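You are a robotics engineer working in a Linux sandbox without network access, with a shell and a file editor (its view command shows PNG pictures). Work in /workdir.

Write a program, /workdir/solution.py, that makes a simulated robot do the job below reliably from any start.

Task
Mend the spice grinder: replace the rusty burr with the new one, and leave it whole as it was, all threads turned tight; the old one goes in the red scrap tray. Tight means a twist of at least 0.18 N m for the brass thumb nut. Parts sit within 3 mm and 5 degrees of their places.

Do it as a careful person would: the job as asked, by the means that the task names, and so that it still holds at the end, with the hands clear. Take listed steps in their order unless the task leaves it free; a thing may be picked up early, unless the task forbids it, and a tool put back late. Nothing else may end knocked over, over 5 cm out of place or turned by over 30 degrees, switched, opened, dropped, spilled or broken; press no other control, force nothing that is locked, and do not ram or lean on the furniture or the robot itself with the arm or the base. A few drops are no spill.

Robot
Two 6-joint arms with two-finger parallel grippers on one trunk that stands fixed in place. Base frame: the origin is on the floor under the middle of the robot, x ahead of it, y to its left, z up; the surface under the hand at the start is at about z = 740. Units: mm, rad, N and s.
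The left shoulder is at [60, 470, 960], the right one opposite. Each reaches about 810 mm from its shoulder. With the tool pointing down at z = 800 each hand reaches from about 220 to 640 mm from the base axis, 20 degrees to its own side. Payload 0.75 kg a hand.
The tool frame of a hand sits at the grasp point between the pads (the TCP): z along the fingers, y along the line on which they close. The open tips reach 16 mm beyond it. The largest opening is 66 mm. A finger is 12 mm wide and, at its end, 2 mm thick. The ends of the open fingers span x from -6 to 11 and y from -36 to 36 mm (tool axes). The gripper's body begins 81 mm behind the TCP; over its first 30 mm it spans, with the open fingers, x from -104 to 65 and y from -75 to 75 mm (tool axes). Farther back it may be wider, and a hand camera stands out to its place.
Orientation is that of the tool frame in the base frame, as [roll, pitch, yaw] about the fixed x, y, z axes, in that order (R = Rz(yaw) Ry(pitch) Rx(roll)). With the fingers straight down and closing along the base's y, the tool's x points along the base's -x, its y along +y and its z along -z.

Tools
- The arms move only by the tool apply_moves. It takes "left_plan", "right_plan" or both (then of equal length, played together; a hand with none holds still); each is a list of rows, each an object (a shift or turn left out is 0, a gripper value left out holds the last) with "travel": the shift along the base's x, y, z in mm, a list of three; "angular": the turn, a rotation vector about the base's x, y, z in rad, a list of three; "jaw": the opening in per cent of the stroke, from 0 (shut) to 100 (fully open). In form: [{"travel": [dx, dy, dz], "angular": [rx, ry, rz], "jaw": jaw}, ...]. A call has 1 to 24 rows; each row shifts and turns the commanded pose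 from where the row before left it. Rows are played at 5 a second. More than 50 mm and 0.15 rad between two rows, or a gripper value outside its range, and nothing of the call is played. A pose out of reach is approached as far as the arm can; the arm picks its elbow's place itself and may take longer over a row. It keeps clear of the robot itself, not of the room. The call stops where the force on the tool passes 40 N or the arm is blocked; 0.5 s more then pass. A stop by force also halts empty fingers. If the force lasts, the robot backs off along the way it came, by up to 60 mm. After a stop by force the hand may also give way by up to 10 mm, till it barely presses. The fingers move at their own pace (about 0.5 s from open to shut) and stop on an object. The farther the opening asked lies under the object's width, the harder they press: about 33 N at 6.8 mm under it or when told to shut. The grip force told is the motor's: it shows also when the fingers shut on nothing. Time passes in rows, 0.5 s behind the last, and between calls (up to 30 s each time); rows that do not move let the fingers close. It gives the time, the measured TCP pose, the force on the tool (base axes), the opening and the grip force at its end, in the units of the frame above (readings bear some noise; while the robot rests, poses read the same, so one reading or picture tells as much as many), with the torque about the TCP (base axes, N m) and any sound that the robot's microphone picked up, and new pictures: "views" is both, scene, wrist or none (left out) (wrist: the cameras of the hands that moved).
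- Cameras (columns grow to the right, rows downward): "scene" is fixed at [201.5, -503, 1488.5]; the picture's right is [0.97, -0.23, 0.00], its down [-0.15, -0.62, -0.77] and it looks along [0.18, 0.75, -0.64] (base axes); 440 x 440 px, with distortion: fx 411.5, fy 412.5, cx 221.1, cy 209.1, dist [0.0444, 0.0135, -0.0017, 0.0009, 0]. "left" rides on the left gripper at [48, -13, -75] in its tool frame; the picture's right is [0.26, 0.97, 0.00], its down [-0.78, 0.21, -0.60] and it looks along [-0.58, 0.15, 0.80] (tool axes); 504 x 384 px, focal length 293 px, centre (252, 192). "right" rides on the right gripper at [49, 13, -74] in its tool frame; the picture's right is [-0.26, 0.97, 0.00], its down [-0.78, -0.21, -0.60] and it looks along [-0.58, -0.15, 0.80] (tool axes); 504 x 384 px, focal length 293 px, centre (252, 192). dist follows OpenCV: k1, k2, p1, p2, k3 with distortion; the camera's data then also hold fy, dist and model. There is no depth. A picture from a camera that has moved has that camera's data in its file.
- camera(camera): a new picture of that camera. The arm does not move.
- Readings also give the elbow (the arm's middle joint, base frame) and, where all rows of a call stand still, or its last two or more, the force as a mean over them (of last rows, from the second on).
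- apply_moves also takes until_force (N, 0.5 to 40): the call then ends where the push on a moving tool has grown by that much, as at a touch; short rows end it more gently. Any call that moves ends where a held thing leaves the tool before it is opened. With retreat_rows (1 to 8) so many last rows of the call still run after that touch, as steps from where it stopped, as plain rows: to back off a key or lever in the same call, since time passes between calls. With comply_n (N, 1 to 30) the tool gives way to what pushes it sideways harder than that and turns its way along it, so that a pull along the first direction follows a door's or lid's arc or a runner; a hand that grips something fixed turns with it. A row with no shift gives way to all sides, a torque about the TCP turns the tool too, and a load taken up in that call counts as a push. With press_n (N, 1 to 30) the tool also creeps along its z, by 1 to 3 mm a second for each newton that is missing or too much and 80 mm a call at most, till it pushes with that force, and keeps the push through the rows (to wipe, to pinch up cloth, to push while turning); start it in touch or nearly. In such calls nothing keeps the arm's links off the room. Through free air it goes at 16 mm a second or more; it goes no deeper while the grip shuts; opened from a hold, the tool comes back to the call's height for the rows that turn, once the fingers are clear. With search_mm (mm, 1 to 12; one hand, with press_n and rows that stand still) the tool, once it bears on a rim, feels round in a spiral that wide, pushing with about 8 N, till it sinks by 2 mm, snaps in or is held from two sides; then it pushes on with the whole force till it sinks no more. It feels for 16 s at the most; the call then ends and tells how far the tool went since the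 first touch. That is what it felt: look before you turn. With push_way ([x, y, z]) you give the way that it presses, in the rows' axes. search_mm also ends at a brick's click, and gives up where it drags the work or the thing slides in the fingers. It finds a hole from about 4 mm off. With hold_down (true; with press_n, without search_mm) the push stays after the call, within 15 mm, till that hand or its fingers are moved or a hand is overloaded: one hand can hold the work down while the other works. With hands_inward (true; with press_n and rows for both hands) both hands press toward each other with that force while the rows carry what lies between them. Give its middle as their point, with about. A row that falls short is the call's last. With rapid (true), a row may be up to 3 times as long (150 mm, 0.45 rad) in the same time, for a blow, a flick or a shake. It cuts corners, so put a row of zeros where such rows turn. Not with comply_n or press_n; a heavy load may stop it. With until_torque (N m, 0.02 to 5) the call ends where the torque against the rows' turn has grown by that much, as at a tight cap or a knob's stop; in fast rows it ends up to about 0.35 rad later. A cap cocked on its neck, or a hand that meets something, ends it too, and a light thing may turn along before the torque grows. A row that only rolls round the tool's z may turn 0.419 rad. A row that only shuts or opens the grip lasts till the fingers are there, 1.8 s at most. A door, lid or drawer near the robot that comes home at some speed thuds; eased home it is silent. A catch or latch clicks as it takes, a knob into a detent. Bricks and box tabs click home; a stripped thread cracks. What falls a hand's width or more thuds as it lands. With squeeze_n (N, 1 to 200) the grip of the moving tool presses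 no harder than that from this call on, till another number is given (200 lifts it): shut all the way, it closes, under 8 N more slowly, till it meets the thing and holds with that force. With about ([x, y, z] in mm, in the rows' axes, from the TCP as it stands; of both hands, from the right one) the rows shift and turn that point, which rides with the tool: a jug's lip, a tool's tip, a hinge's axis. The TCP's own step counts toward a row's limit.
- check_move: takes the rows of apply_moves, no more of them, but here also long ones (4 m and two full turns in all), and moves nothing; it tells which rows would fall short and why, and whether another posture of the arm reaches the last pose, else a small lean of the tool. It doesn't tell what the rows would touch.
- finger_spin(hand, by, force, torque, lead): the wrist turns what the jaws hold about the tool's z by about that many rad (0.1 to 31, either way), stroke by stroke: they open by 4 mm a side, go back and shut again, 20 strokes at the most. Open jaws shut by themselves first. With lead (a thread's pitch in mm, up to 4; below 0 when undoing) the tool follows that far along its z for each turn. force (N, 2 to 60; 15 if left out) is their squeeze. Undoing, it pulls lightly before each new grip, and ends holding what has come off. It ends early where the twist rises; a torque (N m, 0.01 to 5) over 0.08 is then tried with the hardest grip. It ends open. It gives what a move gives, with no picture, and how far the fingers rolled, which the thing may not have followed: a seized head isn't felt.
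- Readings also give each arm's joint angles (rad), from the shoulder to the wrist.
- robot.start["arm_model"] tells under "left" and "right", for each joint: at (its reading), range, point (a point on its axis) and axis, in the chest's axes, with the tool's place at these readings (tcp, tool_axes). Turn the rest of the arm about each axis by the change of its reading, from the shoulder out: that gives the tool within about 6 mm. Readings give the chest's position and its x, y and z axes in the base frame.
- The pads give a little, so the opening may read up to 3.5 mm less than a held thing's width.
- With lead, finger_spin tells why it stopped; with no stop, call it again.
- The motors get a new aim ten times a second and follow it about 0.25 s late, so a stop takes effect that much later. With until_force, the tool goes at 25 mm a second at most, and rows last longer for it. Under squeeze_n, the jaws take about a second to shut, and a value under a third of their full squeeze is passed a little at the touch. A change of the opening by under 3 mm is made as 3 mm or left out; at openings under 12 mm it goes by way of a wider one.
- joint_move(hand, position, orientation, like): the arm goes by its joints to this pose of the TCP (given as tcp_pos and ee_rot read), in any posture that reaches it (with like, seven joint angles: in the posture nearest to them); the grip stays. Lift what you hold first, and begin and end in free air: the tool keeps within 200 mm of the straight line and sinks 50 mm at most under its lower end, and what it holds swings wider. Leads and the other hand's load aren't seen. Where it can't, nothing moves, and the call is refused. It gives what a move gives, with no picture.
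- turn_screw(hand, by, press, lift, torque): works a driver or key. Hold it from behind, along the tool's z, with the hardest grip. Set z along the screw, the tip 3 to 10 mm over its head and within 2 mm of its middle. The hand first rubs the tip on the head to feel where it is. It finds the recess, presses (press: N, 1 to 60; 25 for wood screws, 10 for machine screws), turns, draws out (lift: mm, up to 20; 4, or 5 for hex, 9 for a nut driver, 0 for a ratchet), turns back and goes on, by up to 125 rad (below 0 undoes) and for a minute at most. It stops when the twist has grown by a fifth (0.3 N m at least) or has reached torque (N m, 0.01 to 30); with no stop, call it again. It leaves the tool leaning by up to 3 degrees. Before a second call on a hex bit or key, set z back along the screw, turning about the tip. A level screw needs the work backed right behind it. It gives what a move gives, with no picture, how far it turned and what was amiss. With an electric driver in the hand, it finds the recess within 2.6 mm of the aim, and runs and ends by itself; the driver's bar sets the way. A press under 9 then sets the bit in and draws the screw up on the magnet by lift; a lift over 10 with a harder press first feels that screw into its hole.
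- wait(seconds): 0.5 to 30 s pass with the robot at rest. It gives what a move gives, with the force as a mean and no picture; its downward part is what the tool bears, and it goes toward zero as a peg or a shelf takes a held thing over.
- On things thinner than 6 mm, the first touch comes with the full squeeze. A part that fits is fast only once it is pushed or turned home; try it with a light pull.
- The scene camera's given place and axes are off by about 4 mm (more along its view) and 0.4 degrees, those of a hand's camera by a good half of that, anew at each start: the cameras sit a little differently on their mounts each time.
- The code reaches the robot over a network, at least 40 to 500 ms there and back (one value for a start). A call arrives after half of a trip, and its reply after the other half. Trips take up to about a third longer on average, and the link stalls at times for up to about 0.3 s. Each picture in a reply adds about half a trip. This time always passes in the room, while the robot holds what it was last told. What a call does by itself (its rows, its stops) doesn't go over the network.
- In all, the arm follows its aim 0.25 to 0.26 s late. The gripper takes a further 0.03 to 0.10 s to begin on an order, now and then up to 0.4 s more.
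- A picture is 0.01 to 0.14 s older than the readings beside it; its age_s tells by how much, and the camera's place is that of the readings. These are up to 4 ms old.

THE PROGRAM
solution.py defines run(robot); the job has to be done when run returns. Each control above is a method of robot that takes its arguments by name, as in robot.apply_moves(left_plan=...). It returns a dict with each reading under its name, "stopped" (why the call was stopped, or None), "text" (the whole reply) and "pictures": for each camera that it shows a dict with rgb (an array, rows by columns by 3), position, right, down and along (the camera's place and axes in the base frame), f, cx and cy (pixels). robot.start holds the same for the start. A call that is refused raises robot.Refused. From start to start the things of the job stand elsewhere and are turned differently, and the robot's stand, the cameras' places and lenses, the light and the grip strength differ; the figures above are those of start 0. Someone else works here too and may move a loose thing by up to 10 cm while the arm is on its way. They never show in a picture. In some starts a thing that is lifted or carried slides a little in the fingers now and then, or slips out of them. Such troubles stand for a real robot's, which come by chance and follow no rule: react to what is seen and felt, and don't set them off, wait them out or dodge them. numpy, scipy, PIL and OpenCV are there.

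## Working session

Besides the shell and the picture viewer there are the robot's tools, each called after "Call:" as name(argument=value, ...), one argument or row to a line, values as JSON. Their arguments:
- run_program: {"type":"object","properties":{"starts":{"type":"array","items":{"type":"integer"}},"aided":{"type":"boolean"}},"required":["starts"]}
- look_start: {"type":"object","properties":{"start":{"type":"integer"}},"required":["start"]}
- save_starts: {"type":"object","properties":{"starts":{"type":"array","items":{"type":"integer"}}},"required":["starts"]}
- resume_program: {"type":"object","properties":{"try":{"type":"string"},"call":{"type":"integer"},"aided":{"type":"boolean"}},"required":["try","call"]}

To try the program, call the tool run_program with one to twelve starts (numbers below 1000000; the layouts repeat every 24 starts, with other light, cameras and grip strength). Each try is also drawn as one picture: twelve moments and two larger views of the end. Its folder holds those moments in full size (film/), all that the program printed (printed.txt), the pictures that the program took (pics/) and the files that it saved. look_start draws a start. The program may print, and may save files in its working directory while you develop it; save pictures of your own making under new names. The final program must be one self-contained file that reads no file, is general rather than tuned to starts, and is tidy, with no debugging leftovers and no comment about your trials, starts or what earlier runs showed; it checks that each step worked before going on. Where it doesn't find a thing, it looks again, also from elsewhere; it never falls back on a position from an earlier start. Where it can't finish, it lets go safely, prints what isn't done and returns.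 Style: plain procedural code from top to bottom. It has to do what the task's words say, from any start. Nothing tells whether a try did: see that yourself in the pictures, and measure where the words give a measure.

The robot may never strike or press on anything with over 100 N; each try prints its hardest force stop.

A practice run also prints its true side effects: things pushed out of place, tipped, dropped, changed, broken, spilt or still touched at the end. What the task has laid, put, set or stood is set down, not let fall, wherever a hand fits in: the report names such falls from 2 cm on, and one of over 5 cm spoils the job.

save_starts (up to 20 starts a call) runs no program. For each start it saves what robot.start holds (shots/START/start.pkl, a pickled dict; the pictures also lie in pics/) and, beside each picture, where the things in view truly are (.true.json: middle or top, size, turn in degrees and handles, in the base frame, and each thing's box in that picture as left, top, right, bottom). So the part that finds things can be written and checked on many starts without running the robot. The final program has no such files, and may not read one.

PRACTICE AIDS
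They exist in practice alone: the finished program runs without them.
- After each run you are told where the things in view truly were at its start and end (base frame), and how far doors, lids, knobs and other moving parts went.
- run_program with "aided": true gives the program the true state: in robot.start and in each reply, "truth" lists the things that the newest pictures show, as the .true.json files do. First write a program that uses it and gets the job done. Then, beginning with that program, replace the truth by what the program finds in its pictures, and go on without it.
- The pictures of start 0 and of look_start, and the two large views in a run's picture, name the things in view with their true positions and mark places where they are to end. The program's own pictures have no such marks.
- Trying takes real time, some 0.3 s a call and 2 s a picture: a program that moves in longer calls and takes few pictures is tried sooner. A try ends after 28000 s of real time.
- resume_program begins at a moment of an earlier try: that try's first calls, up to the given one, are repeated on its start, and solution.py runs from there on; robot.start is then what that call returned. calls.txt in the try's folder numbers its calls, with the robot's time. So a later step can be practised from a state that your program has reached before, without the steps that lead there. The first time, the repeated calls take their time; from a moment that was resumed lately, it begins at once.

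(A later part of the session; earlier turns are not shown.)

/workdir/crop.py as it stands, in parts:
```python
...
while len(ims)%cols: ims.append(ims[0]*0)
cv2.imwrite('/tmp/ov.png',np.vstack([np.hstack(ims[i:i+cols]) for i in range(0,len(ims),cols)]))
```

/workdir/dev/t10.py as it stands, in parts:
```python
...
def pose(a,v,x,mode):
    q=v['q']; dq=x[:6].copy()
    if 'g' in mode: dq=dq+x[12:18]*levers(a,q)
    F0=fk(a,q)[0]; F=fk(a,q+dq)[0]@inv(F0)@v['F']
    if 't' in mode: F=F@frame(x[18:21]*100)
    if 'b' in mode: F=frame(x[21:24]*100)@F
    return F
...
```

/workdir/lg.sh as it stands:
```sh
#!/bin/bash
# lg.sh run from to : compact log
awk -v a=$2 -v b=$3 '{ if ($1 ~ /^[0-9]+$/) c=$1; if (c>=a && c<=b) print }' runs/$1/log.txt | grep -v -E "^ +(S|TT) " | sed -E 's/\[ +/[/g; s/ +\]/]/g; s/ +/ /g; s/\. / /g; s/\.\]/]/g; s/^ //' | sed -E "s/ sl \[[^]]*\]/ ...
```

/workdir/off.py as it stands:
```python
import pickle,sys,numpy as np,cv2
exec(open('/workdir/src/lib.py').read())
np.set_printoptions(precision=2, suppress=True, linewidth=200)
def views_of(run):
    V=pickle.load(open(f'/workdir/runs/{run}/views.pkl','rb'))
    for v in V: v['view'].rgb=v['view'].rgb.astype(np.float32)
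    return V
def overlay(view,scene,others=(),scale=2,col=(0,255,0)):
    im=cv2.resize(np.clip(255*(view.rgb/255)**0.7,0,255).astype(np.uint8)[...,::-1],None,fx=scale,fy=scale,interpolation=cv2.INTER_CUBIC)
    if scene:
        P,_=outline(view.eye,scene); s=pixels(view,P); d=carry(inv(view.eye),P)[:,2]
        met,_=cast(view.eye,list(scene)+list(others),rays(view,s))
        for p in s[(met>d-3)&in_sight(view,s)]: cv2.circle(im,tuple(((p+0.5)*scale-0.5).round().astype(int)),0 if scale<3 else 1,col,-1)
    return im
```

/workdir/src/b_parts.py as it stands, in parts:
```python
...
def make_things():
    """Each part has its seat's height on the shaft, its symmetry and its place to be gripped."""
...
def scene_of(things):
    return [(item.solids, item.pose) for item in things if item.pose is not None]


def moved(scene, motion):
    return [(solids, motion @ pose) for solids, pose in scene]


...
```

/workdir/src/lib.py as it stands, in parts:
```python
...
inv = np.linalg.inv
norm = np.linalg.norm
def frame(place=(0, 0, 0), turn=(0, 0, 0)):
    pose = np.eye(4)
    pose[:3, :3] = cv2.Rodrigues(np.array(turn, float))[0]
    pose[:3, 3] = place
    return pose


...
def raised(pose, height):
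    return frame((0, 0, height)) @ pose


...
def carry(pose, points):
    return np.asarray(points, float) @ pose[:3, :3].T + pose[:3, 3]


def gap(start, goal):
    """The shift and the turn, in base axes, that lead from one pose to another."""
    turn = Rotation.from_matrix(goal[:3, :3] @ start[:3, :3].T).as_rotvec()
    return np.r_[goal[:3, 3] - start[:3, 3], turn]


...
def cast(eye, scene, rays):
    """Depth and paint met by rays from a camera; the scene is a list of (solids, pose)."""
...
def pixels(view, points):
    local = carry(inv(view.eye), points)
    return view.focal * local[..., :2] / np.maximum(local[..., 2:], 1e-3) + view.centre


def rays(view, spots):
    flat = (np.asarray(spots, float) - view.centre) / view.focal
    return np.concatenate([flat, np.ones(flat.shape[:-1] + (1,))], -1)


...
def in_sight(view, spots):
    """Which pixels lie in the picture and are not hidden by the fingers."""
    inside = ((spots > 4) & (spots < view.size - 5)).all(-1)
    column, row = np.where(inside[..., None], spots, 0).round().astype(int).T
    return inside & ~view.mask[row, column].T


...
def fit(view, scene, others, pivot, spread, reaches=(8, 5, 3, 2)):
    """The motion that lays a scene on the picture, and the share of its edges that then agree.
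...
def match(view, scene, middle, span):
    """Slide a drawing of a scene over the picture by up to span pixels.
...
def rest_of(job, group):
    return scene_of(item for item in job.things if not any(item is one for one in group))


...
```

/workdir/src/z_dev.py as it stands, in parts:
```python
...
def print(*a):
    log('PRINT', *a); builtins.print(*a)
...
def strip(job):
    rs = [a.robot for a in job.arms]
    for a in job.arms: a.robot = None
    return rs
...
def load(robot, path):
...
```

```bash
cd /workdir; grep -h -E "TEXT|STOP" runs/021_*/log.txt | sed -E 's/^ *(TEXT|STOP) [0-9]+ //; s/[0-9]+(\.[0-9]+)?/N/g' | sort | uniq -c | sort -rn | cut -c1-330 | head -20; cat > inhand.py <<'EOF'
exec(open('/workdir/off.py').read())
V=pickle.load(open('/workdir/dev/small_021.pkl','rb')); job=make_things()
T={t.name:t for t in job.things}
def piv(t): return t.pose@frame((0,0,t.grip_height))
def drop(view,t,others):
    tries=[]
    for d in (0,-6):
        p=raised(piv(t),d)
        m,share=fit(view,moved(scene_of([t]),frame((0,0,d))),others,p,(0.1,0.1,3,0.003,0.03 if t is job.crank else 0.003,0.005),(4,3,2))
        tries.append((share,(m@p)[2,3]-piv(t)[2,3]))
    return max(tries)
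from collections import defaultdict
R=defaultdict(list); X=defaultdict(list); last=None
for v in V:
    if not v.get('held'): continue
    view=SimpleNamespace(**vars(v['view'])); view.rgb=view.rgb.astype(np.float32); view.eye=v['eye']
    for n,(p,pl) in v['things'].items(): T[n].pose=p; T[n].place=pl
    t=T[v['held']]; others=rest_of(job,[t]); P=t.pose
    key=(v['run'],v['held'],v['grip'].round(3).tobytes())
    if key!=last:
        m,share=fit(view,scene_of([t]),others,piv(t),(2,2,0.2,0.02,0.15 if t is job.crank else 0.02,0.05))
        fix=inv(P)@m@P; last=key; ref=v['err'][2]
        d=(m@piv(t))[:3,3]-piv(t)[:3,3]; Rt=(P@inv(v['grip']))[:3,:3]
        X[t.name].append(np.r_[d@Rt,v['err']@Rt,share,np.degrees(gap(np.eye(4),fix)[3:])]); continue
    out=[]
    for fake in (0,5.7):
        t.pose=raised(P@fix,fake); out.append(drop(view,t,others))
    R[t.name].append((out[0][1],out[1][1]+5.7,v['err'][2]-ref,out[0][0],out[1][0]))
    r=R[t.name][-1]
    if abs(r[0])>1.8 or abs(r[1])>1.8: print(v['run'],v['call'],t.name,np.array(r))
for n,r in R.items():
    r=np.array(r); x=np.array(X[n]); print(n,len(r),'sd',r[:,:3].std(0),'share',np.percentile(r[:,3],[0,10,50]),np.percentile(r[:,4],[0,10,50]))
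    print('    ref mean',x.mean(0),'\n    sd',x.std(0),'corr',np.corrcoef(x[:,0],x[:,3])[0,1].round(2),np.corrcoef(x[:,1],x[:,4])[0,1].round(2))
EOF
python3 inhand.py
```

```text
    124 stopped in row N (left hand): the force on the tool changed by as much as was asked; the commanded pose now lies on the row's line, as far along as the tool got
     11 the left tool went since the first touch: [-N, N, -N]
     11 stopped in row N (left hand): the torque grew by the amount asked; the commanded pose is now the measured one
     11 stopped in row N (left hand): it sank and bears again, or is held from two sides; the commanded pose is now the measured one
      7 the left tool went since the first touch: [-N, -N, -N]
      5 stopped in row N (right hand): the force on the tool changed by as much as was asked; the commanded pose now lies on the row's line, as far along as the tool got
      4 the left tool went since the first touch: [N, -N, -N]
      2 the left tool went since the first touch: [N, N, -N]
      2 stopped in row N (left hand): the held thing left the tool; the commanded pose is now the measured one
      2 heard: thud
      1 the left tool went since the first touch: [N, -N, N]
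      1 the left tool went since the first touch: [-N, -N, N]
021_start0 209 hopper [-4.62 -4.73 -5.5   0.73  0.71]
021_start0 231 rusty burr [ 2.89  6.47 -0.97  0.55  0.49]
021_start1 233 hopper [-2.95 -2.94 -3.08  0.85  0.85]
021_start10 253 rusty burr [-3.55 -3.62  0.82  0.45  0.42]
021_start10 463 thumb nut [4.05 4.52 0.84 0.49 0.55]
021_start11 223 rusty burr [-5.21 -5.67 -0.05  0.35  0.33]
021_start11 407 thumb nut [ 2.5   2.38 -0.52  0.63  0.67]
021_start11 410 thumb nut [ 2.68  5.51 -0.26  0.51  0.56]
021_start11 419 thumb nut [3.16 2.82 0.07 0.49 0.49]
021_start2 166 thumb nut [-3.3  -0.72  0.7   0.65  0.63]
021_start2 245 rusty burr [ 0.08  2.99 -1.21  0.71  0.72]
021_start2 481 thumb nut [0.25 5.   0.14 0.64 0.7 ]
021_start3 185 thumb nut [-2.75 -2.75 -0.83  0.56  0.56]
021_start3 270 rusty burr [-6.4  -0.13 -0.01  0.33  0.26]
021_start3 448 crank [ 3.78  3.51 -1.07  0.93  0.95]
021_start3 457 crank [ 3.72  3.5  -2.34  0.95  0.98]
021_start3 465 crank [ 3.68  3.46 -1.92  0.93  0.98]
021_start3 468 crank [ 3.57  3.7  -2.63  0.93  0.97]
021_start3 472 crank [ 4.04  3.93 -1.16  0.92  0.91]
021_start3 476 crank [ 3.86  3.87 -1.26  0.95  0.94]
021_start3 480 crank [ 3.94  3.97 -1.42  0.94  0.97]
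021_start4 273 rusty burr [-2.71 -2.67  0.94  0.6   0.59]
021_start5 142 thumb nut [-5.09 -1.24 -0.23  0.63  0.61]
021_start5 256 rusty burr [-6.36 -6.24 -0.1   0.35  0.37]
021_start5 510 thumb nut [0.37 5.04 0.33 0.45 0.66]
021_start5 513 thumb nut [1.72 5.83 0.81 0.57 0.66]
021_start6 237 rusty burr [-9.04 -2.85 -0.48  0.45  0.2 ]
021_start6 381 new burr [-4.31  3.8  -0.1   0.37  0.49]
021_start6 525 thumb nut [-4.21  4.   -0.2   0.5   0.57]
021_start7 247 rusty burr [-2.02 -2.02  0.24  0.86  0.86]
021_start7 452 thumb nut [ 1.08  5.18 -0.24  0.53  0.71]
021_start7 455 thumb nut [0.8  6.   0.17 0.61 0.63]
021_start9 143 thumb nut [-4.75 -0.77 -0.66  0.68  0.59]
021_start9 221 rusty burr [-4.85  7.76  0.94  0.36  0.2 ]
021_start9 224 rusty burr [-4.69 -8.12  1.45  0.21  0.14]
021_start9 233 rusty burr [-4.87 -1.81  1.04  0.37  0.17]
021_start9 236 rusty burr [-4.63 -5.06  1.45  0.16  0.17]
021_start9 403 thumb nut [-2.95  0.87 -0.12  0.7   0.61]
021_start9 420 thumb nut [ 0.74  4.52 -0.44  0.65  0.64]
thumb nut 44 sd [1.89 2.26 0.53] share [0.45 0.5  0.65] [0.48 0.56 0.64]
    ref mean [-0.68  0.1  -0.01 -0.22 -0.12  0.18  0.72  0.59  0.11  0.18] 
    sd [1.   0.67 0.09 1.23 0.58 0.53 0.12 1.42 1.22 2.75] corr 0.54 -0.07
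crank 51 sd [1.38 1.24 1.01] share [0.17 0.8  0.9 ] [0.15 0.82 0.9 ]
    ref mean [-1.02 -0.24  0.    0.59 -1.88  1.52  0.81 -0.53  3.06  0.07] 
    sd [1.57 0.53 0.07 9.43 9.41 2.55 0.19 0.63 4.02 1.5 ] corr -0.03 0.56
hopper 50 sd [0.84 0.86 1.05] share [0.63 0.66 0.72] [0.63 0.66 0.71]
    ref mean [ 0.19 -0.07  0.02  0.03  0.14  0.23  0.77  1.79  1.49 -0.38] 
    sd [0.4  0.22 0.14 1.3  0.91 0.48 0.14 0.91 0.62 0.26] corr 0.09 0.05
rusty burr 29 sd [2.74 3.18 0.75] share [0.16 0.3  0.86] [0.14 0.19 0.86]
    ref mean [-2.58 -0.22  0.53 -2.23 -0.11  0.89  0.86  1.13 -0.32 -0.56] 
    sd [2.18 1.2  0.93 2.34 1.43 1.73 0.18 1.79 1.97 2.92] corr 0.04 0.09
new burr 40 sd [0.72 0.65 0.53] share [0.37 0.65 0.74] [0.49 0.65 0.74]
    ref mean [-0.46  0.2   0.02  0.2   0.2  -1.27  0.94 -0.51 -0.78 -0.12] 
    sd [1.14 0.37 0.25 1.65 1.07 0.63 0.1  0.97 0.48 1.04] corr 0.77 0.27
```

```bash
cd /workdir; cat > /tmp/c1.py <<'EOF'
exec(open('/workdir/off.py').read())
V=pickle.load(open('/workdir/dev/small_021.pkl','rb')); job=make_things(); T={t.name:t for t in job.things}
ims=[]
for run,name,k in (('start9','rusty burr',4),('start11','thumb nut',-4),('start5','thumb nut',4)):
    L=[v for v in V if v['run']=='021_'+run and v.get('held')==name]
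    L=L[:k] if k>0 else L[-6:][:4]
    for v in L:
        t=T[name]; P=v['things'][name][0]
        view=SimpleNamespace(**vars(v['view'])); view.rgb=view.rgb.astype(np.float32); view.eye=v['eye']
        im=overlay(view,[(t.solids,P)],scale=1.7)[0:340,230:630].copy()
        cv2.putText(im,f"{v['run'][4:]}:{v['call']} {v['err']@(P@inv(v['grip']))[:3,:3]}",(3,12),0,0.4,(255,255,0)); ims.append(im)
    while len(ims)%4: ims.append(ims[0]*0)
cv2.imwrite('/tmp/ov.png',np.vstack([np.hstack(ims[i:i+4]) for i in range(0,len(ims),4)]))
EOF
python3 /tmp/c1.py
```

```text
(no output)
```

View /tmp/ov.png

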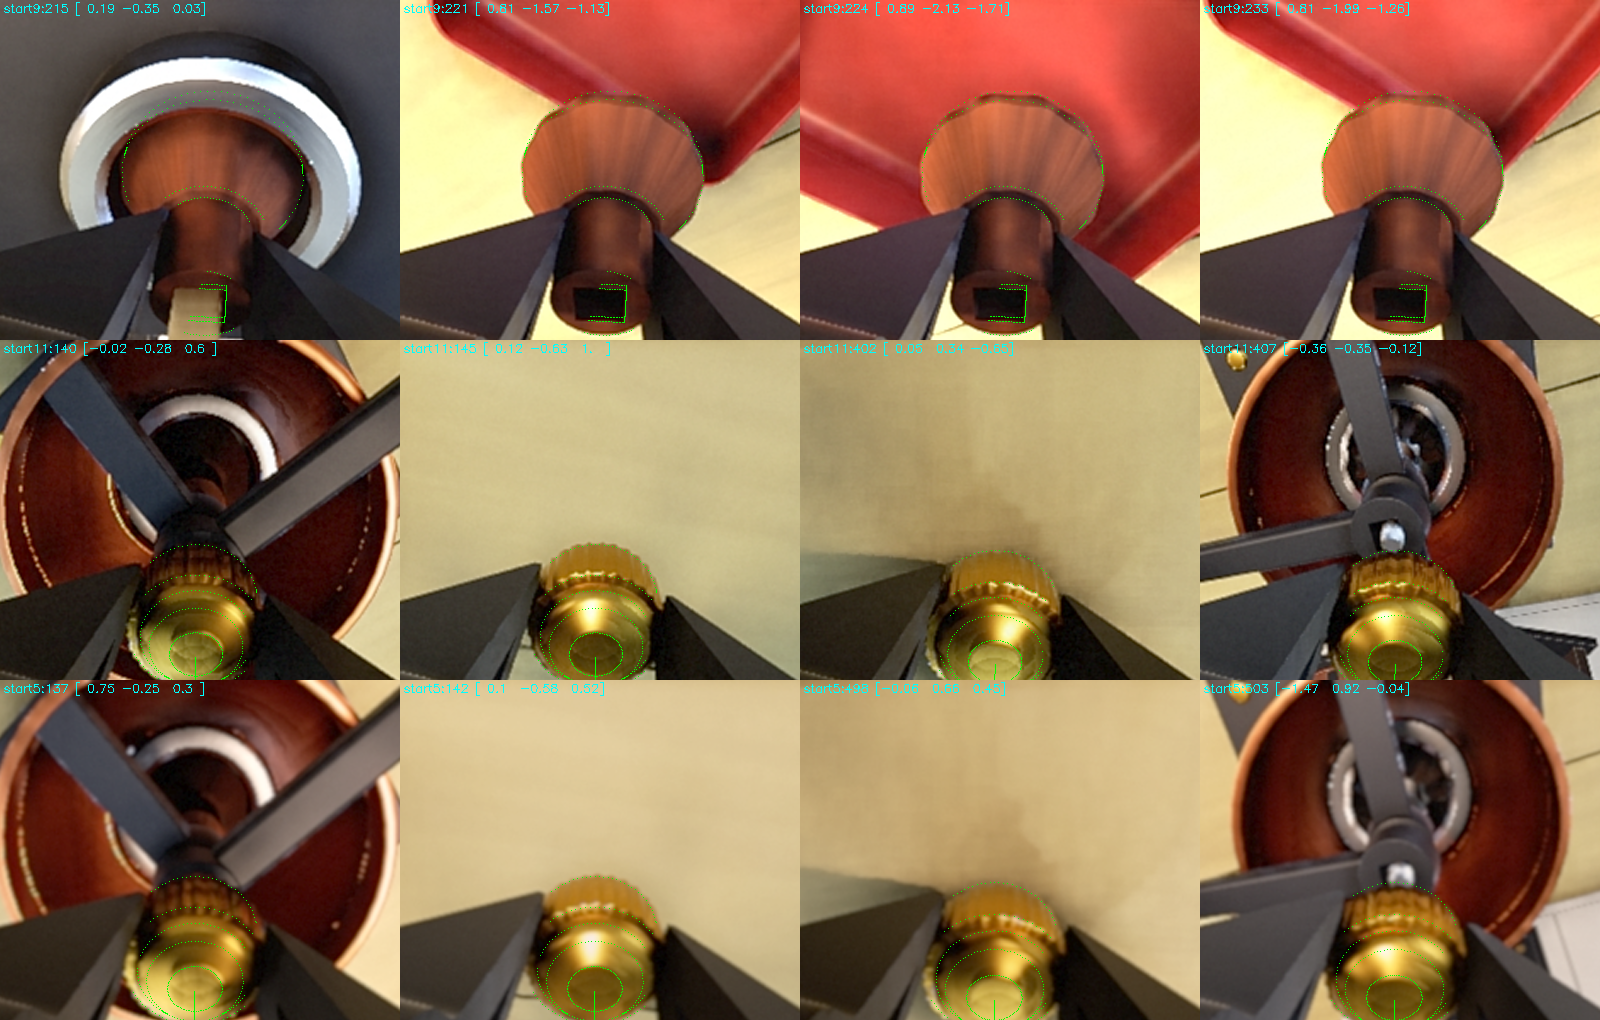

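```bash
cd /workdir; cat > inhand.py <<'EOF'
exec(open('/workdir/off.py').read())
V=pickle.load(open('/workdir/dev/small_021.pkl','rb')); job=make_things()
T={t.name:t for t in job.things}
from collections import defaultdict
def texture(view,s1,s2):
    g=np.log(view.rgb.sum(2)+30)
    return cv2.GaussianBlur(g,(0,0),s1)-cv2.GaussianBlur(g,(0,0),s2)
def at(im,spots): return cv2.remap(im,spots[None].astype(np.float32),None,cv2.INTER_LINEAR,borderMode=cv2.BORDER_REPLICATE)[0]
for s1,s2,er in ((1,3,3),(1,3,7),(1.5,6,5)):
  print('##',s1,s2,er)
  R=defaultdict(list); last=None
  for v in V:
    if not v.get('held'): continue
    view=SimpleNamespace(**vars(v['view'])); view.rgb=view.rgb.astype(np.float32); view.eye=v['eye']
    t=T[v['held']]; t.pose=P=v['things'][t.name][0]
    key=(v['run'],v['held'],v['grip'].round(3).tobytes())
    im=texture(view,s1,s2)
    if key!=last:
        last=key; ref=v['err'][2]
        grid=np.stack(np.meshgrid(*[np.arange(0,n,2) for n in view.size]),-1); spots=grid.reshape(-1,2)
        ry=rays(view,spots); depth=cast(view.eye,scene_of([t]),ry)[0]
        ok=cv2.erode((np.isfinite(depth)&in_sight(view,spots)).reshape(grid.shape[:2]).astype(np.uint8),np.ones((er,er))).ravel()>0
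        pts=carry(inv(P)@view.eye,ry[ok]*depth[ok,None]); col=at(im,spots[ok]); continue
    ds=np.arange(-7,13,0.5)
    sc=np.array([np.corrcoef(col,at(im,pixels(view,carry(raised(P,-d),pts))))[0,1] for d in ds])
    k=sc.argmax(); second=sc[abs(ds-ds[k])>3].max()
    R[t.name].append((-ds[k],v['err'][2]-ref,sc[k],sc[k]-second,len(pts)))
    r=R[t.name][-1]
    if abs(r[0])>1.4: print(v['run'],v['call'],t.name,np.array(r))
  for n,r in R.items():
    r=np.array(r); print(n,len(r),'sd',r[:,:2].std(0),'score',np.percentile(r[:,2],[0,10,50]),'margin',np.percentile(r[:,3],[0,10,50]),r[:,4].min())
EOF
python3 inhand.py
```

```text
## 1 3 3
021_start0 185 crank [  -1.5    -0.37    0.09    0.02 2094.  ]
021_start0 209 hopper [  -4.5    -5.5     0.22    0.11 8887.  ]
021_start1 172 thumb nut [   1.5     0.29    0.26    0.17 1205.  ]
021_start1 194 crank [   6.5    -0.3     0.03    0.   1950.  ]
021_start1 233 hopper [  -3.5    -3.08    0.57    0.43 9805.  ]
021_start10 155 thumb nut [   2.5    -0.8     0.08    0.03 1089.  ]
021_start10 186 crank [  -2.     -0.78    0.19    0.11 2031.  ]
021_start10 253 rusty burr [   2.5     0.82    0.2     0.15 1253.  ]
021_start10 448 thumb nut [  -1.5     0.13    0.25    0.14 1163.  ]
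021_start11 173 crank [  -3.5    -0.14    0.14    0.03 1714.  ]
021_start3 185 thumb nut [  -5.5    -0.83    0.15    0.02 1112.  ]
021_start3 217 crank [  -3.5    -2.1     0.24    0.05 1733.  ]
021_start3 270 rusty burr [  -2.     -0.01    0.49    0.24 1224.  ]
021_start3 472 crank [  -8.5    -1.16    0.34    0.07 1708.  ]
021_start3 476 crank [ -11.     -1.26    0.35    0.08 1708.  ]
021_start3 480 crank [ -11.5    -1.42    0.28    0.07 1708.  ]
021_start4 196 crank [  -2.     -2.04    0.14    0.09 2362.  ]
021_start5 142 thumb nut [   3.     -0.23    0.14    0.05 1073.  ]
021_start6 237 rusty burr [  -2.     -0.48    0.47    0.38 1254.  ]
021_start7 164 thumb nut [  2.    -0.01   0.13   0.08 917.  ]
021_start8 164 thumb nut [   1.5    -0.48    0.24    0.18 1103.  ]
021_start9 224 rusty burr [  -5.5     1.45    0.16    0.06 1774.  ]
021_start9 236 rusty burr [  -6.      1.45    0.12    0.02 1774.  ]
thumb nut 44 sd [1.18 0.53] score [0.08 0.13 0.29] margin [0.02 0.05 0.24] 912.0
crank 51 sd [2.75 1.01] score [0.03 0.17 0.42] margin [0.   0.07 0.24] 1255.0
hopper 50 sd [0.84 1.05] score [0.22 0.3  0.52] margin [0.11 0.3  0.49] 8733.0
rusty burr 29 sd [1.62 0.75] score [0.1  0.15 0.59] margin [0.02 0.05 0.52] 921.0
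new burr 40 sd [0.26 0.53] score [0.11 0.46 0.56] margin [0.06 0.34 0.46] 1002.0
## 1 3 7
021_start0 185 crank [  -1.5    -0.37    0.18    0.13 1331.  ]
021_start0 209 hopper [  -4.5    -5.5     0.27    0.16 7170.  ]
021_start1 233 hopper [  -3.5    -3.08    0.62    0.43 8048.  ]
021_start1 531 crank [   2.5    -0.1     0.19    0.01 1272.  ]
021_start10 155 thumb nut [  3.5   -0.8    0.11   0.06 801.  ]
021_start10 186 crank [  -2.     -0.78    0.25    0.18 1271.  ]
021_start10 448 thumb nut [ -2.     0.13   0.21   0.08 866.  ]
021_start10 454 thumb nut [ -1.5    0.93   0.18   0.04 866.  ]
021_start11 145 thumb nut [  3.    -0.41   0.17   0.11 769.  ]
021_start11 173 crank [   4.     -0.14    0.1     0.02 1009.  ]
021_start11 223 rusty burr [ -3.    -0.05   0.29   0.12 698.  ]
021_start11 378 crank [   6.      0.64    0.1     0.03 1013.  ]
021_start11 407 thumb nut [ -9.    -0.52   0.11   0.07 718.  ]
021_start11 410 thumb nut [ -9.    -0.26   0.12   0.08 718.  ]
021_start11 419 thumb nut [ -9.     0.07   0.15   0.07 718.  ]
021_start2 245 rusty burr [-12.5   -1.21   0.09   0.05 935.  ]
021_start3 185 thumb nut [  4.5   -0.83   0.22   0.03 821.  ]
021_start3 217 crank [  -2.5    -2.1     0.08    0.04 1209.  ]
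021_start3 472 crank [  -8.     -1.16    0.45    0.1  1223.  ]
021_start3 476 crank [ -11.     -1.26    0.41    0.06 1223.  ]
021_start3 480 crank [ -11.5    -1.42    0.34    0.08 1223.  ]
021_start4 196 crank [  -1.5    -2.04    0.1     0.02 1597.  ]
021_start5 142 thumb nut [  3.5   -0.23   0.15   0.07 793.  ]
021_start5 182 crank [ -12.5    -0.11    0.19    0.01 1223.  ]
021_start5 256 rusty burr [ -2.5   -0.1    0.26   0.16 801.  ]
021_start6 154 thumb nut [ -6.     0.72   0.03   0.03 644.  ]
021_start6 237 rusty burr [ -3.    -0.48   0.64   0.56 864.  ]
021_start7 164 thumb nut [  6.5   -0.01   0.22   0.1  641.  ]
021_start9 221 rusty burr [  -7.5     0.94    0.09    0.02 1285.  ]
021_start9 224 rusty burr [  -6.5     1.45    0.23    0.14 1285.  ]
021_start9 233 rusty burr [  -7.5     1.04    0.08    0.03 1285.  ]
021_start9 236 rusty burr [  -6.5     1.45    0.21    0.12 1285.  ]
thumb nut 44 sd [2.96 0.53] score [0.03 0.13 0.2 ] margin [0.03 0.06 0.13] 637.0
crank 51 sd [3.21 1.01] score [0.07 0.16 0.44] margin [0.01 0.04 0.23] 525.0
hopper 50 sd [0.85 1.05] score [0.27 0.34 0.6 ] margin [0.16 0.32 0.56] 7078.0
rusty burr 29 sd [3.23 0.75] score [0.08 0.13 0.58] margin [0.02 0.05 0.55] 540.0
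new burr 40 sd [0.26 0.53] score [0.21 0.32 0.53] margin [0.15 0.2  0.4 ] 622.0
## 1.5 6 5
021_start0 159 thumb nut [  -1.5    -0.63    0.11    0.   1120.  ]
021_start0 185 crank [  -3.5    -0.37    0.11    0.04 1705.  ]
021_start0 209 hopper [  -4.5    -5.5     0.18    0.05 8018.  ]
021_start0 411 crank [   1.5     0.49    0.26    0.06 1682.  ]
021_start0 417 crank [   2.      0.78    0.23    0.05 1682.  ]
021_start1 172 thumb nut [   3.5     0.29    0.26    0.21 1047.  ]
021_start1 194 crank [   6.5    -0.3     0.13    0.03 1600.  ]
021_start1 233 hopper [  -3.5    -3.08    0.66    0.31 8920.  ]
021_start1 258 rusty burr [  -2.     -0.63    0.27    0.12 1371.  ]
021_start10 155 thumb nut [  7.    -0.8    0.17   0.12 939.  ]
021_start10 186 crank [  -3.5    -0.78    0.22    0.04 1644.  ]
021_start10 448 thumb nut [  -3.5     0.13    0.3     0.13 1010.  ]
021_start10 454 thumb nut [  -3.      0.93    0.23    0.13 1010.  ]
021_start10 463 thumb nut [  -1.5     0.84    0.18    0.1  1010.  ]
021_start11 145 thumb nut [  2.    -0.41   0.2    0.14 903.  ]
021_start11 173 crank [ -12.5    -0.14    0.19    0.09 1357.  ]
021_start11 223 rusty burr [ -3.    -0.05   0.33   0.18 900.  ]
021_start11 378 crank [   6.      0.64    0.27    0.1  1368.  ]
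021_start2 166 thumb nut [   3.5     0.7     0.25    0.07 1147.  ]
021_start2 245 rusty burr [  -3.5    -1.21    0.28    0.12 1146.  ]
021_start3 185 thumb nut [  7.    -0.83   0.24   0.09 962.  ]
021_start3 217 crank [  -4.    -2.1    0.1    0.  1465. ]
021_start3 270 rusty burr [ -3.5   -0.01   0.42   0.09 998.  ]
021_start3 448 crank [   1.5    -1.07    0.21    0.02 1460.  ]
021_start3 472 crank [  -9.5    -1.16    0.36    0.07 1460.  ]
021_start3 476 crank [ -10.5    -1.26    0.35    0.11 1460.  ]
021_start4 196 crank [  -9.     -2.04    0.08    0.04 1975.  ]
021_start4 273 rusty burr [  -1.5     0.94    0.16    0.02 1193.  ]
021_start5 142 thumb nut [  4.    -0.23   0.19   0.12 928.  ]
021_start5 182 crank [ -12.5    -0.11    0.27    0.08 1579.  ]
021_start5 256 rusty burr [  -2.5    -0.1     0.25    0.13 1012.  ]
021_start6 154 thumb nut [  1.5    0.72  -0.     0.01 778.  ]
021_start6 237 rusty burr [  -2.     -0.48    0.78    0.39 1041.  ]
021_start7 164 thumb nut [  6.    -0.01   0.29   0.17 773.  ]
021_start8 164 thumb nut [  4.    -0.48   0.22   0.13 955.  ]
021_start8 193 crank [  -1.5    -1.92    0.09    0.05 1494.  ]
021_start9 143 thumb nut [   2.5    -0.66    0.18    0.09 1063.  ]
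021_start9 169 crank [  -2.5     0.25    0.25    0.05 1523.  ]
021_start9 221 rusty burr [ -12.      0.94    0.18    0.07 1523.  ]
021_start9 224 rusty burr [  -7.5     1.45    0.28    0.14 1523.  ]
021_start9 233 rusty burr [ -11.5     1.04    0.22    0.12 1523.  ]
021_start9 236 rusty burr [  -8.      1.45    0.27    0.14 1523.  ]
thumb nut 44 sd [2.17 0.53] score [-0.    0.12  0.23] margin [0.   0.07 0.16] 768.0
crank 51 sd [3.66 1.01] score [0.08 0.19 0.47] margin [0.   0.04 0.18] 873.0
hopper 50 sd [0.88 1.05] score [0.18 0.35 0.58] margin [0.05 0.23 0.43] 7896.0
rusty burr 29 sd [3.4  0.75] score [0.16 0.24 0.65] margin [0.02 0.09 0.39] 710.0
new burr 40 sd [0.37 0.53] score [0.19 0.42 0.58] margin [0.19 0.2  0.35] 793.0
```

```bash
cd /workdir; cat > final.py <<'EOF'
import sys,glob,re,numpy as np,ast
for d in sorted(glob.glob(f'/workdir/runs/{sys.argv[1]}_*'),key=lambda s:int(s.split('start')[-1])):
    first={};last={};head=''
    for l in open(d+'/log.txt'):
        if l.startswith('=='): head=l.strip()
        m=re.match(r'\s+TT (.*?) (\[.*?\]) (\S+) (\S+) (\[.*\])',l)
        if m:
            v=(np.array(ast.literal_eval(m[2])),float(m[3]),float(m[4]),ast.literal_eval(m[5])); first.setdefault(m[1],v); last[m[1]]=v
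    def g(D,k): return [v for n,v in D.items() if k in n][0]
    try:
        b0,b1=g(first,'base'),g(last,'base'); s=f"base {np.linalg.norm(b1[0]-b0[0]):.0f}/{b1[1]-b0[1]:.0f}"
        for k0,k1,fold in (('rusty','new',90),('hopper','hopper',360),('crank','crank',360),('nut','nut',1)):
            a,b=g(first,k0),g(last,k1); e=(b[0]-b1[0])-(a[0]-b0[0]); y=((b[1]-b1[1])-(a[1]-b0[1])+fold/2)%fold-fold/2
            s+=f" | {k1} {e[0]:.0f},{e[1]:.0f},{e[2]:.0f} y{y:.0f} t{b[2]:.0f}"
        s+=f" | old {np.linalg.norm((g(last,'rusty')[0]-g(last,'tray')[0])[:2]):.0f} t{g(last,'rusty')[2]:.0f}"
    except IndexError: s='?'
    print(d.split('_')[-1],s,'|',head[3:40])
EOF
python3 final.py 021; ./lg.sh 021_start6 400 440 190 | grep -v " fit " | head -60
```

```text
start0 base 4/-3 | new 0,0,0 y1 t0 | hopper 0,0,0 y0 t0 | crank -2,2,0 y-1 t0 | nut 0,0,0 y0 t0 | old 6 t0 | done thumb nut: call 544 t 860.4 real
start1 base 1/0 | new -1,0,0 y0 t0 | hopper -1,0,0 y0 t0 | crank -1,0,0 y-1 t0 | nut 0,0,0 y0 t0 | old 5 t0 | done thumb nut: call 675 t 1249.0 rea
start2 base 0/0 | new -1,0,0 y0 t0 | hopper 0,0,0 y0 t0 | crank -1,0,0 y-2 t0 | nut 0,0,0 y0 t0 | old 4 t0 | done thumb nut: call 553 t 1021.9 rea
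start3 base 0/0 | new 0,0,0 y4 t0 | hopper 1,-1,0 y0 t0 | crank -1,-3,-3 y0 t10 | nut 11,155,-184 y0 t174 | old 8 t0 | exception: call 567 t 857.6 real 791 
start4 base 1/0 | new -152,-429,-100 y9 t0 | hopper -157,8,-100 y-48 t0 | crank 105,392,-172 y99 t0 | nut 5,174,-184 y0 t0 | old 156 t0 | exception: call 321 t 513.4 real 494 
start5 base 0/-1 | new 0,0,0 y1 t0 | hopper 1,0,0 y1 t0 | crank -1,0,0 y0 t0 | nut 0,0,0 y0 t0 | old 2 t0 | done thumb nut: call 597 t 928.0 real
start6 base 0/0 | new 0,0,0 y0 t0 | hopper 1,0,0 y3 t0 | crank 0,-1,0 y-1 t0 | nut 0,0,0 y0 t0 | old 8 t0 | done thumb nut: call 599 t 981.1 real
start7 base 14/9 | new 0,-1,0 y0 t0 | hopper -1,0,0 y2 t0 | crank 6,2,-3 y0 t10 | nut -3,21,-70 y0 t173 | old 6 t0 | exception: call 1651 t 2401.1 real 19
start8 base 0/1 | new 160,8,-100 y29 t0 | hopper 1,1,0 y2 t0 | crank 45,362,-172 y-9 t0 | nut 33,169,-184 y0 t0 | old 186 t0 | exception: call 671 t 924.2 real 797 
start9 base 4/-2 | new 0,0,0 y0 t0 | hopper 1,0,0 y0 t0 | crank -2,1,0 y0 t0 | nut 0,0,0 y0 t0 | old 4 t0 | done thumb nut: call 534 t 913.3 real
start10 base 0/0 | new -1,-1,0 y0 t0 | hopper 0,-1,0 y0 t0 | crank -1,0,0 y-1 t0 | nut 0,0,0 y0 t0 | old 1 t0 | done thumb nut: call 541 t 799.0 real
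start11 base 0/0 | new 0,0,0 y0 t0 | hopper 0,0,0 y0 t0 | crank 0,0,0 y-1 t0 | nut 0,0,0 y0 t0 | old 6 t0 | done thumb nut: call 491 t 756.4 real
400 667.5 l steady_look/take [476.8 504.1 814.6] q5 -0.04 w 20.0 F [0.2 0.6 4.1] M [-20 0 -1] 
T copper hopper [-1.3 0.2 0] tool [1.3 0.2 -0] yaw -0.0 tilt 0 vs 0.2
402 669.3 l take/deliver [470.9 503.3 835.7] q5 -0.04 w 20.0 F [-0.2 -0.6 -3.7] M [0 -3 4] 
403 674.1 l travel/slide_on [529.6 218.5 1045.3] q5 1.19 w 20.0 F [-4.9 2 -5.9] M [-1 -1 -4] rel [-1.2 -1 230.9] [0.6 -2.2 -0.9]
404 675.1 l steady_look/slide_on [530.2 218.2 1046] q5 1.19 w 20.0 F [-4.3 2 -4.8] M [0 0 -4] rel [-0.4 -0.8 231.6] [0.6 -2.3 -0.9]
T copper hopper [-0.5 0.4 -0.5] tool [0.1 0.7 0.4] yaw 0.7 tilt 2 vs 2.3
fit 405 ['grinder'] share 0.69 moved [1.1 -0.2 -0.2] [-0.1 0.2 -0.3]
406 677.1 l settle/slide_on [535 216.3 1027.8] q5 1.20 w 20.0 F [-1.6 1 -2.6] M [1 3 -6] rel [1.7 0.6 213.4] [0.5 -0.7 -0.1]
407 678.5 l nudge/settle [535.2 216.2 1021.8] q5 1.21 w 20.0 F [2.7 -1.1 -1.3] M [3 0 -7] rel [1 0.3 207.4] [0.3 -0 0.2]
408 679.9 l nudge/settle [534.8 216 1016.3] q5 1.21 w 20.0 F [2.9 -1.5 -1.9] M [2 -2 7] rel [0.2 -0.6 201.9] [-0.1 0.5 0.1]
409 681.1 l settle/slide_on [533.3 216.7 1025.9] q5 1.21 w 20.0 F [-1 0.3 -4.5] M [-4 -2 -1] rel [-0.6 -1 211.5] [0.1 -0 0.1]
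410 682.5 l nudge/settle [534.7 215.8 1022.9] q5 1.21 w 20.0 F [5.6 -3.8 -0.7] M [-1 3 -1] rel [1.1 -0.6 208.5] [0.1 -0.1 0.1]
411 683.8 l nudge/settle [533.7 216.4 1024.1] q5 1.21 w 20.0 F [6 -3.2 -0.6] M [3 4 5] rel [0 -0.9 209.7] [0.1 -0.1 0.1]
412 685.2 l nudge/settle [533.8 217.4 1024.7] q5 1.21 w 20.0 F [4.8 -2.8 -0.6] M [-1 3 3] rel [-0.5 0.3 210.2] [0.4 -0.2 0.2]
413 686.2 l steady_look/slide_on [533.9 217.5 1024.8] q5 1.21 w 20.0 F [5.1 -3.6 -0.7] M [-3 2 4] rel [-0.4 0.4 210.4] [0.4 -0.3 0.2]
T copper hopper [-0.3 0.1 -0.2] tool [0.2 0.3 0.2] yaw -0.1 tilt 1 vs 0.4
fit 414 ['grinder'] share 0.58 moved [0.5 0.2 -0.2] [-0.1 0 -0.1]
415 689.0 l settle/slide_on [533.2 218.2 957.7] q5 1.20 w 20.0 F [4.6 -2.2 -2.3] M [1 0 -1] rel [-2.1 0.2 143.4] [0.1 0.3 0]
416 690.4 l nudge/settle [531.6 217.2 961.7] q5 1.20 w 20.0 F [-1.4 0.4 -3.6] M [-3 -2 -2] rel [-2.5 -2.1 147.4] [-0.3 0.3 -0.4]
417 691.8 l nudge/settle [533.5 216.5 965.1] q5 1.20 w 20.0 F [-2.9 1.5 -3.9] M [1 2 -2] rel [-0 -0.8 150.7] [0.1 -0.2 -0.3]
418 693.1 l nudge/settle [536.2 215.6 965.2] q5 1.20 w 20.0 F [0.3 -0.5 -2.8] M [0 3 -1] rel [3.4 0.9 150.8] [0.3 -0.9 -0.4]
419 694.3 l settle/slide_on [534.8 217.1 961.8] q5 1.21 w 20.0 F [-2 0.8 -3.1] M [0 -5 0] rel [0.3 0.8 147.5] [0.2 -0.1 0.2]
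420 695.7 l nudge/settle [534.2 217.4 958.6] q5 1.21 w 20.0 F [-3 1.2 -3.2] M [2 -1 1] rel [-0.8 0.4 144.3] [0.1 0.3 0.2]
421 696.7 l steady_look/slide_on [534.3 217.4 958.6] q5 1.21 w 20.0 F [-2.7 1.4 -2.8] M [0 -2 3] rel [-0.8 0.5 144.3] [0.1 0.3 0.2]
T copper hopper [1.1 0.1 -1.1] tool [-0.8 -0.7 1.1] yaw 0.0 tilt 0 vs 0.2
fit 422 ['grinder'] share 0.52 moved [-2.1 2 0] [-0 -0 0]
423 698.6 l nudge/settle [534.3 216.7 953.5] q5 1.21 w 20.0 F [3 -1.7 -2.3] M [-2 3 0] rel [2.5 -0 138.9] [-0.2 0.3 0.2]
424 699.8 l settle/slide_on [532.4 217.7 953.8] q5 1.21 w 20.0 F [4.8 -2.5 -1.8] M [3 -1 4] rel [-0.2 -0.9 139.2] [-0.4 0.8 0.2]
425 701.2 l nudge/settle [531.4 219.2 958.3] q5 1.20 w 20.0 F [4.8 -2.7 -2] M [3 2 3] rel [-0.7 -0.1 143.7] [0 -0.1 -0.1]
426 702.5 l nudge/settle [529.8 220.4 958.6] q5 1.20 w 20.0 F [-0.1 0 -4.4] M [-3 -2 2] rel [-3.5 -0.6 144] [-0.1 0.5 -0.1]
427 703.9 l nudge/settle [531.7 219.4 964.5] q5 1.20 w 20.0 F [-0.4 0.1 -2.9] M [1 0 2] rel [-0.6 0.4 149.8] [0.2 -0.2 -0.1]
428 705.3 l nudge/settle [531.3 219.4 963.1] q5 1.20 w 20.0 F [-2.8 0.6 -3] M [-3 0 3] rel [-0.9 -0 148.5] [0 -0.1 -0.1]
429 706.7 l nudge/settle [532.3 219.1 963.3] q5 1.20 w 20.0 F [-1.9 -0.7 -3.2] M [6 1 0] rel [0.2 0.6 148.7] [0.2 -0.3 -0.1]
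STOP 430 stopped in row 10 (left hand): the force on the tool changed by as much as was asked; the commanded pose now lies on the row's line, as far along as the tool got
430 709.6 l lower/slide_on [532.6 217.5 936.4] q5 1.20 w 20.0 F [0 -1.1 -4.9] M [-7 -8 1] rel [2.2 -0.2 121.7] [0.1 -0.8 -0.2]
431 710.6 l steady_look/slide_on [532.6 217.5 936.4] q5 1.20 w 20.0 F [-0.1 -0.9 -5.2] M [-3 -6 1] rel [2 -0.2 121.7] [0.1 -0.7 -0.1]
T copper hopper [-0.7 2.3 -0.8] tool [-1 2.2 0.8] yaw 0.3 tilt 1 vs 0.8
TEXT 433 the left tool went since the first touch: [0.6, -1.2, -1.8]
433 729.9 l slide_on/mount [533.9 216.3 913.8] q5 1.26 w 20.0 F [1.8 1.9 8.5] M [30 45 5] rel [4.4 1 99.2] [1 -1.1 3.2]
434 731.3 l set_jaw/let_go [523.7 199.3 913] q5 1.24 w 40.0 F [-1.2 1.4 -1] M [0 -5 2] 
435 732.9 l mount/put [521.7 200.5 948.7] q5 1.24 w 40.0 F [-0.5 0.8 -1.3] M [1 -2 3] 
436 733.8 l steady_look/mount [521.8 200.5 949.6] q5 1.24 w 40.0 F [-0.1 -1.6 -1.1] M [-1 -1 2] 
fit 437 ['grinder'] share 0.61 moved [2 -1.9 -0.1] [0.1 0.1 -0.2]
fit 437 ['hopper'] share 0.79 moved [0.1 -0.1 -5.6] [-0.1 0 0.3]
fit 437 ['hopper'] share 0.79 moved [0.1 0 0.2] [-0 0 0.2]
fit 437 ['hopper'] share 0.19 moved [0.4 -0.3 -3.5] [0 0.9 0.4]
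fit 437 ['hopper'] share 0.65 moved [0.2 -0.1 -7.7] [0.1 0.2 -0]
438 736.1 l mount/put [521.1 200.7 973.6] q5 1.24 w 40.0 F [0 0.7 -1.3] M [2 -5 3] 
== done hopper: call 438 t 736.1 real 696 cpu 40
439 737.5 l set_jaw/reach_for [521.4 201.4 979.4] q5 1.24 w 48.1 F [-2.1 1.2 -2.3] M [-5 1 -1] 
440 742.0 l travel/reach_for [543.5 586.7 819.6] q5 -0.03 w 48.1 F [0.6 0.6 0.1] M [-4 2 3] 
```

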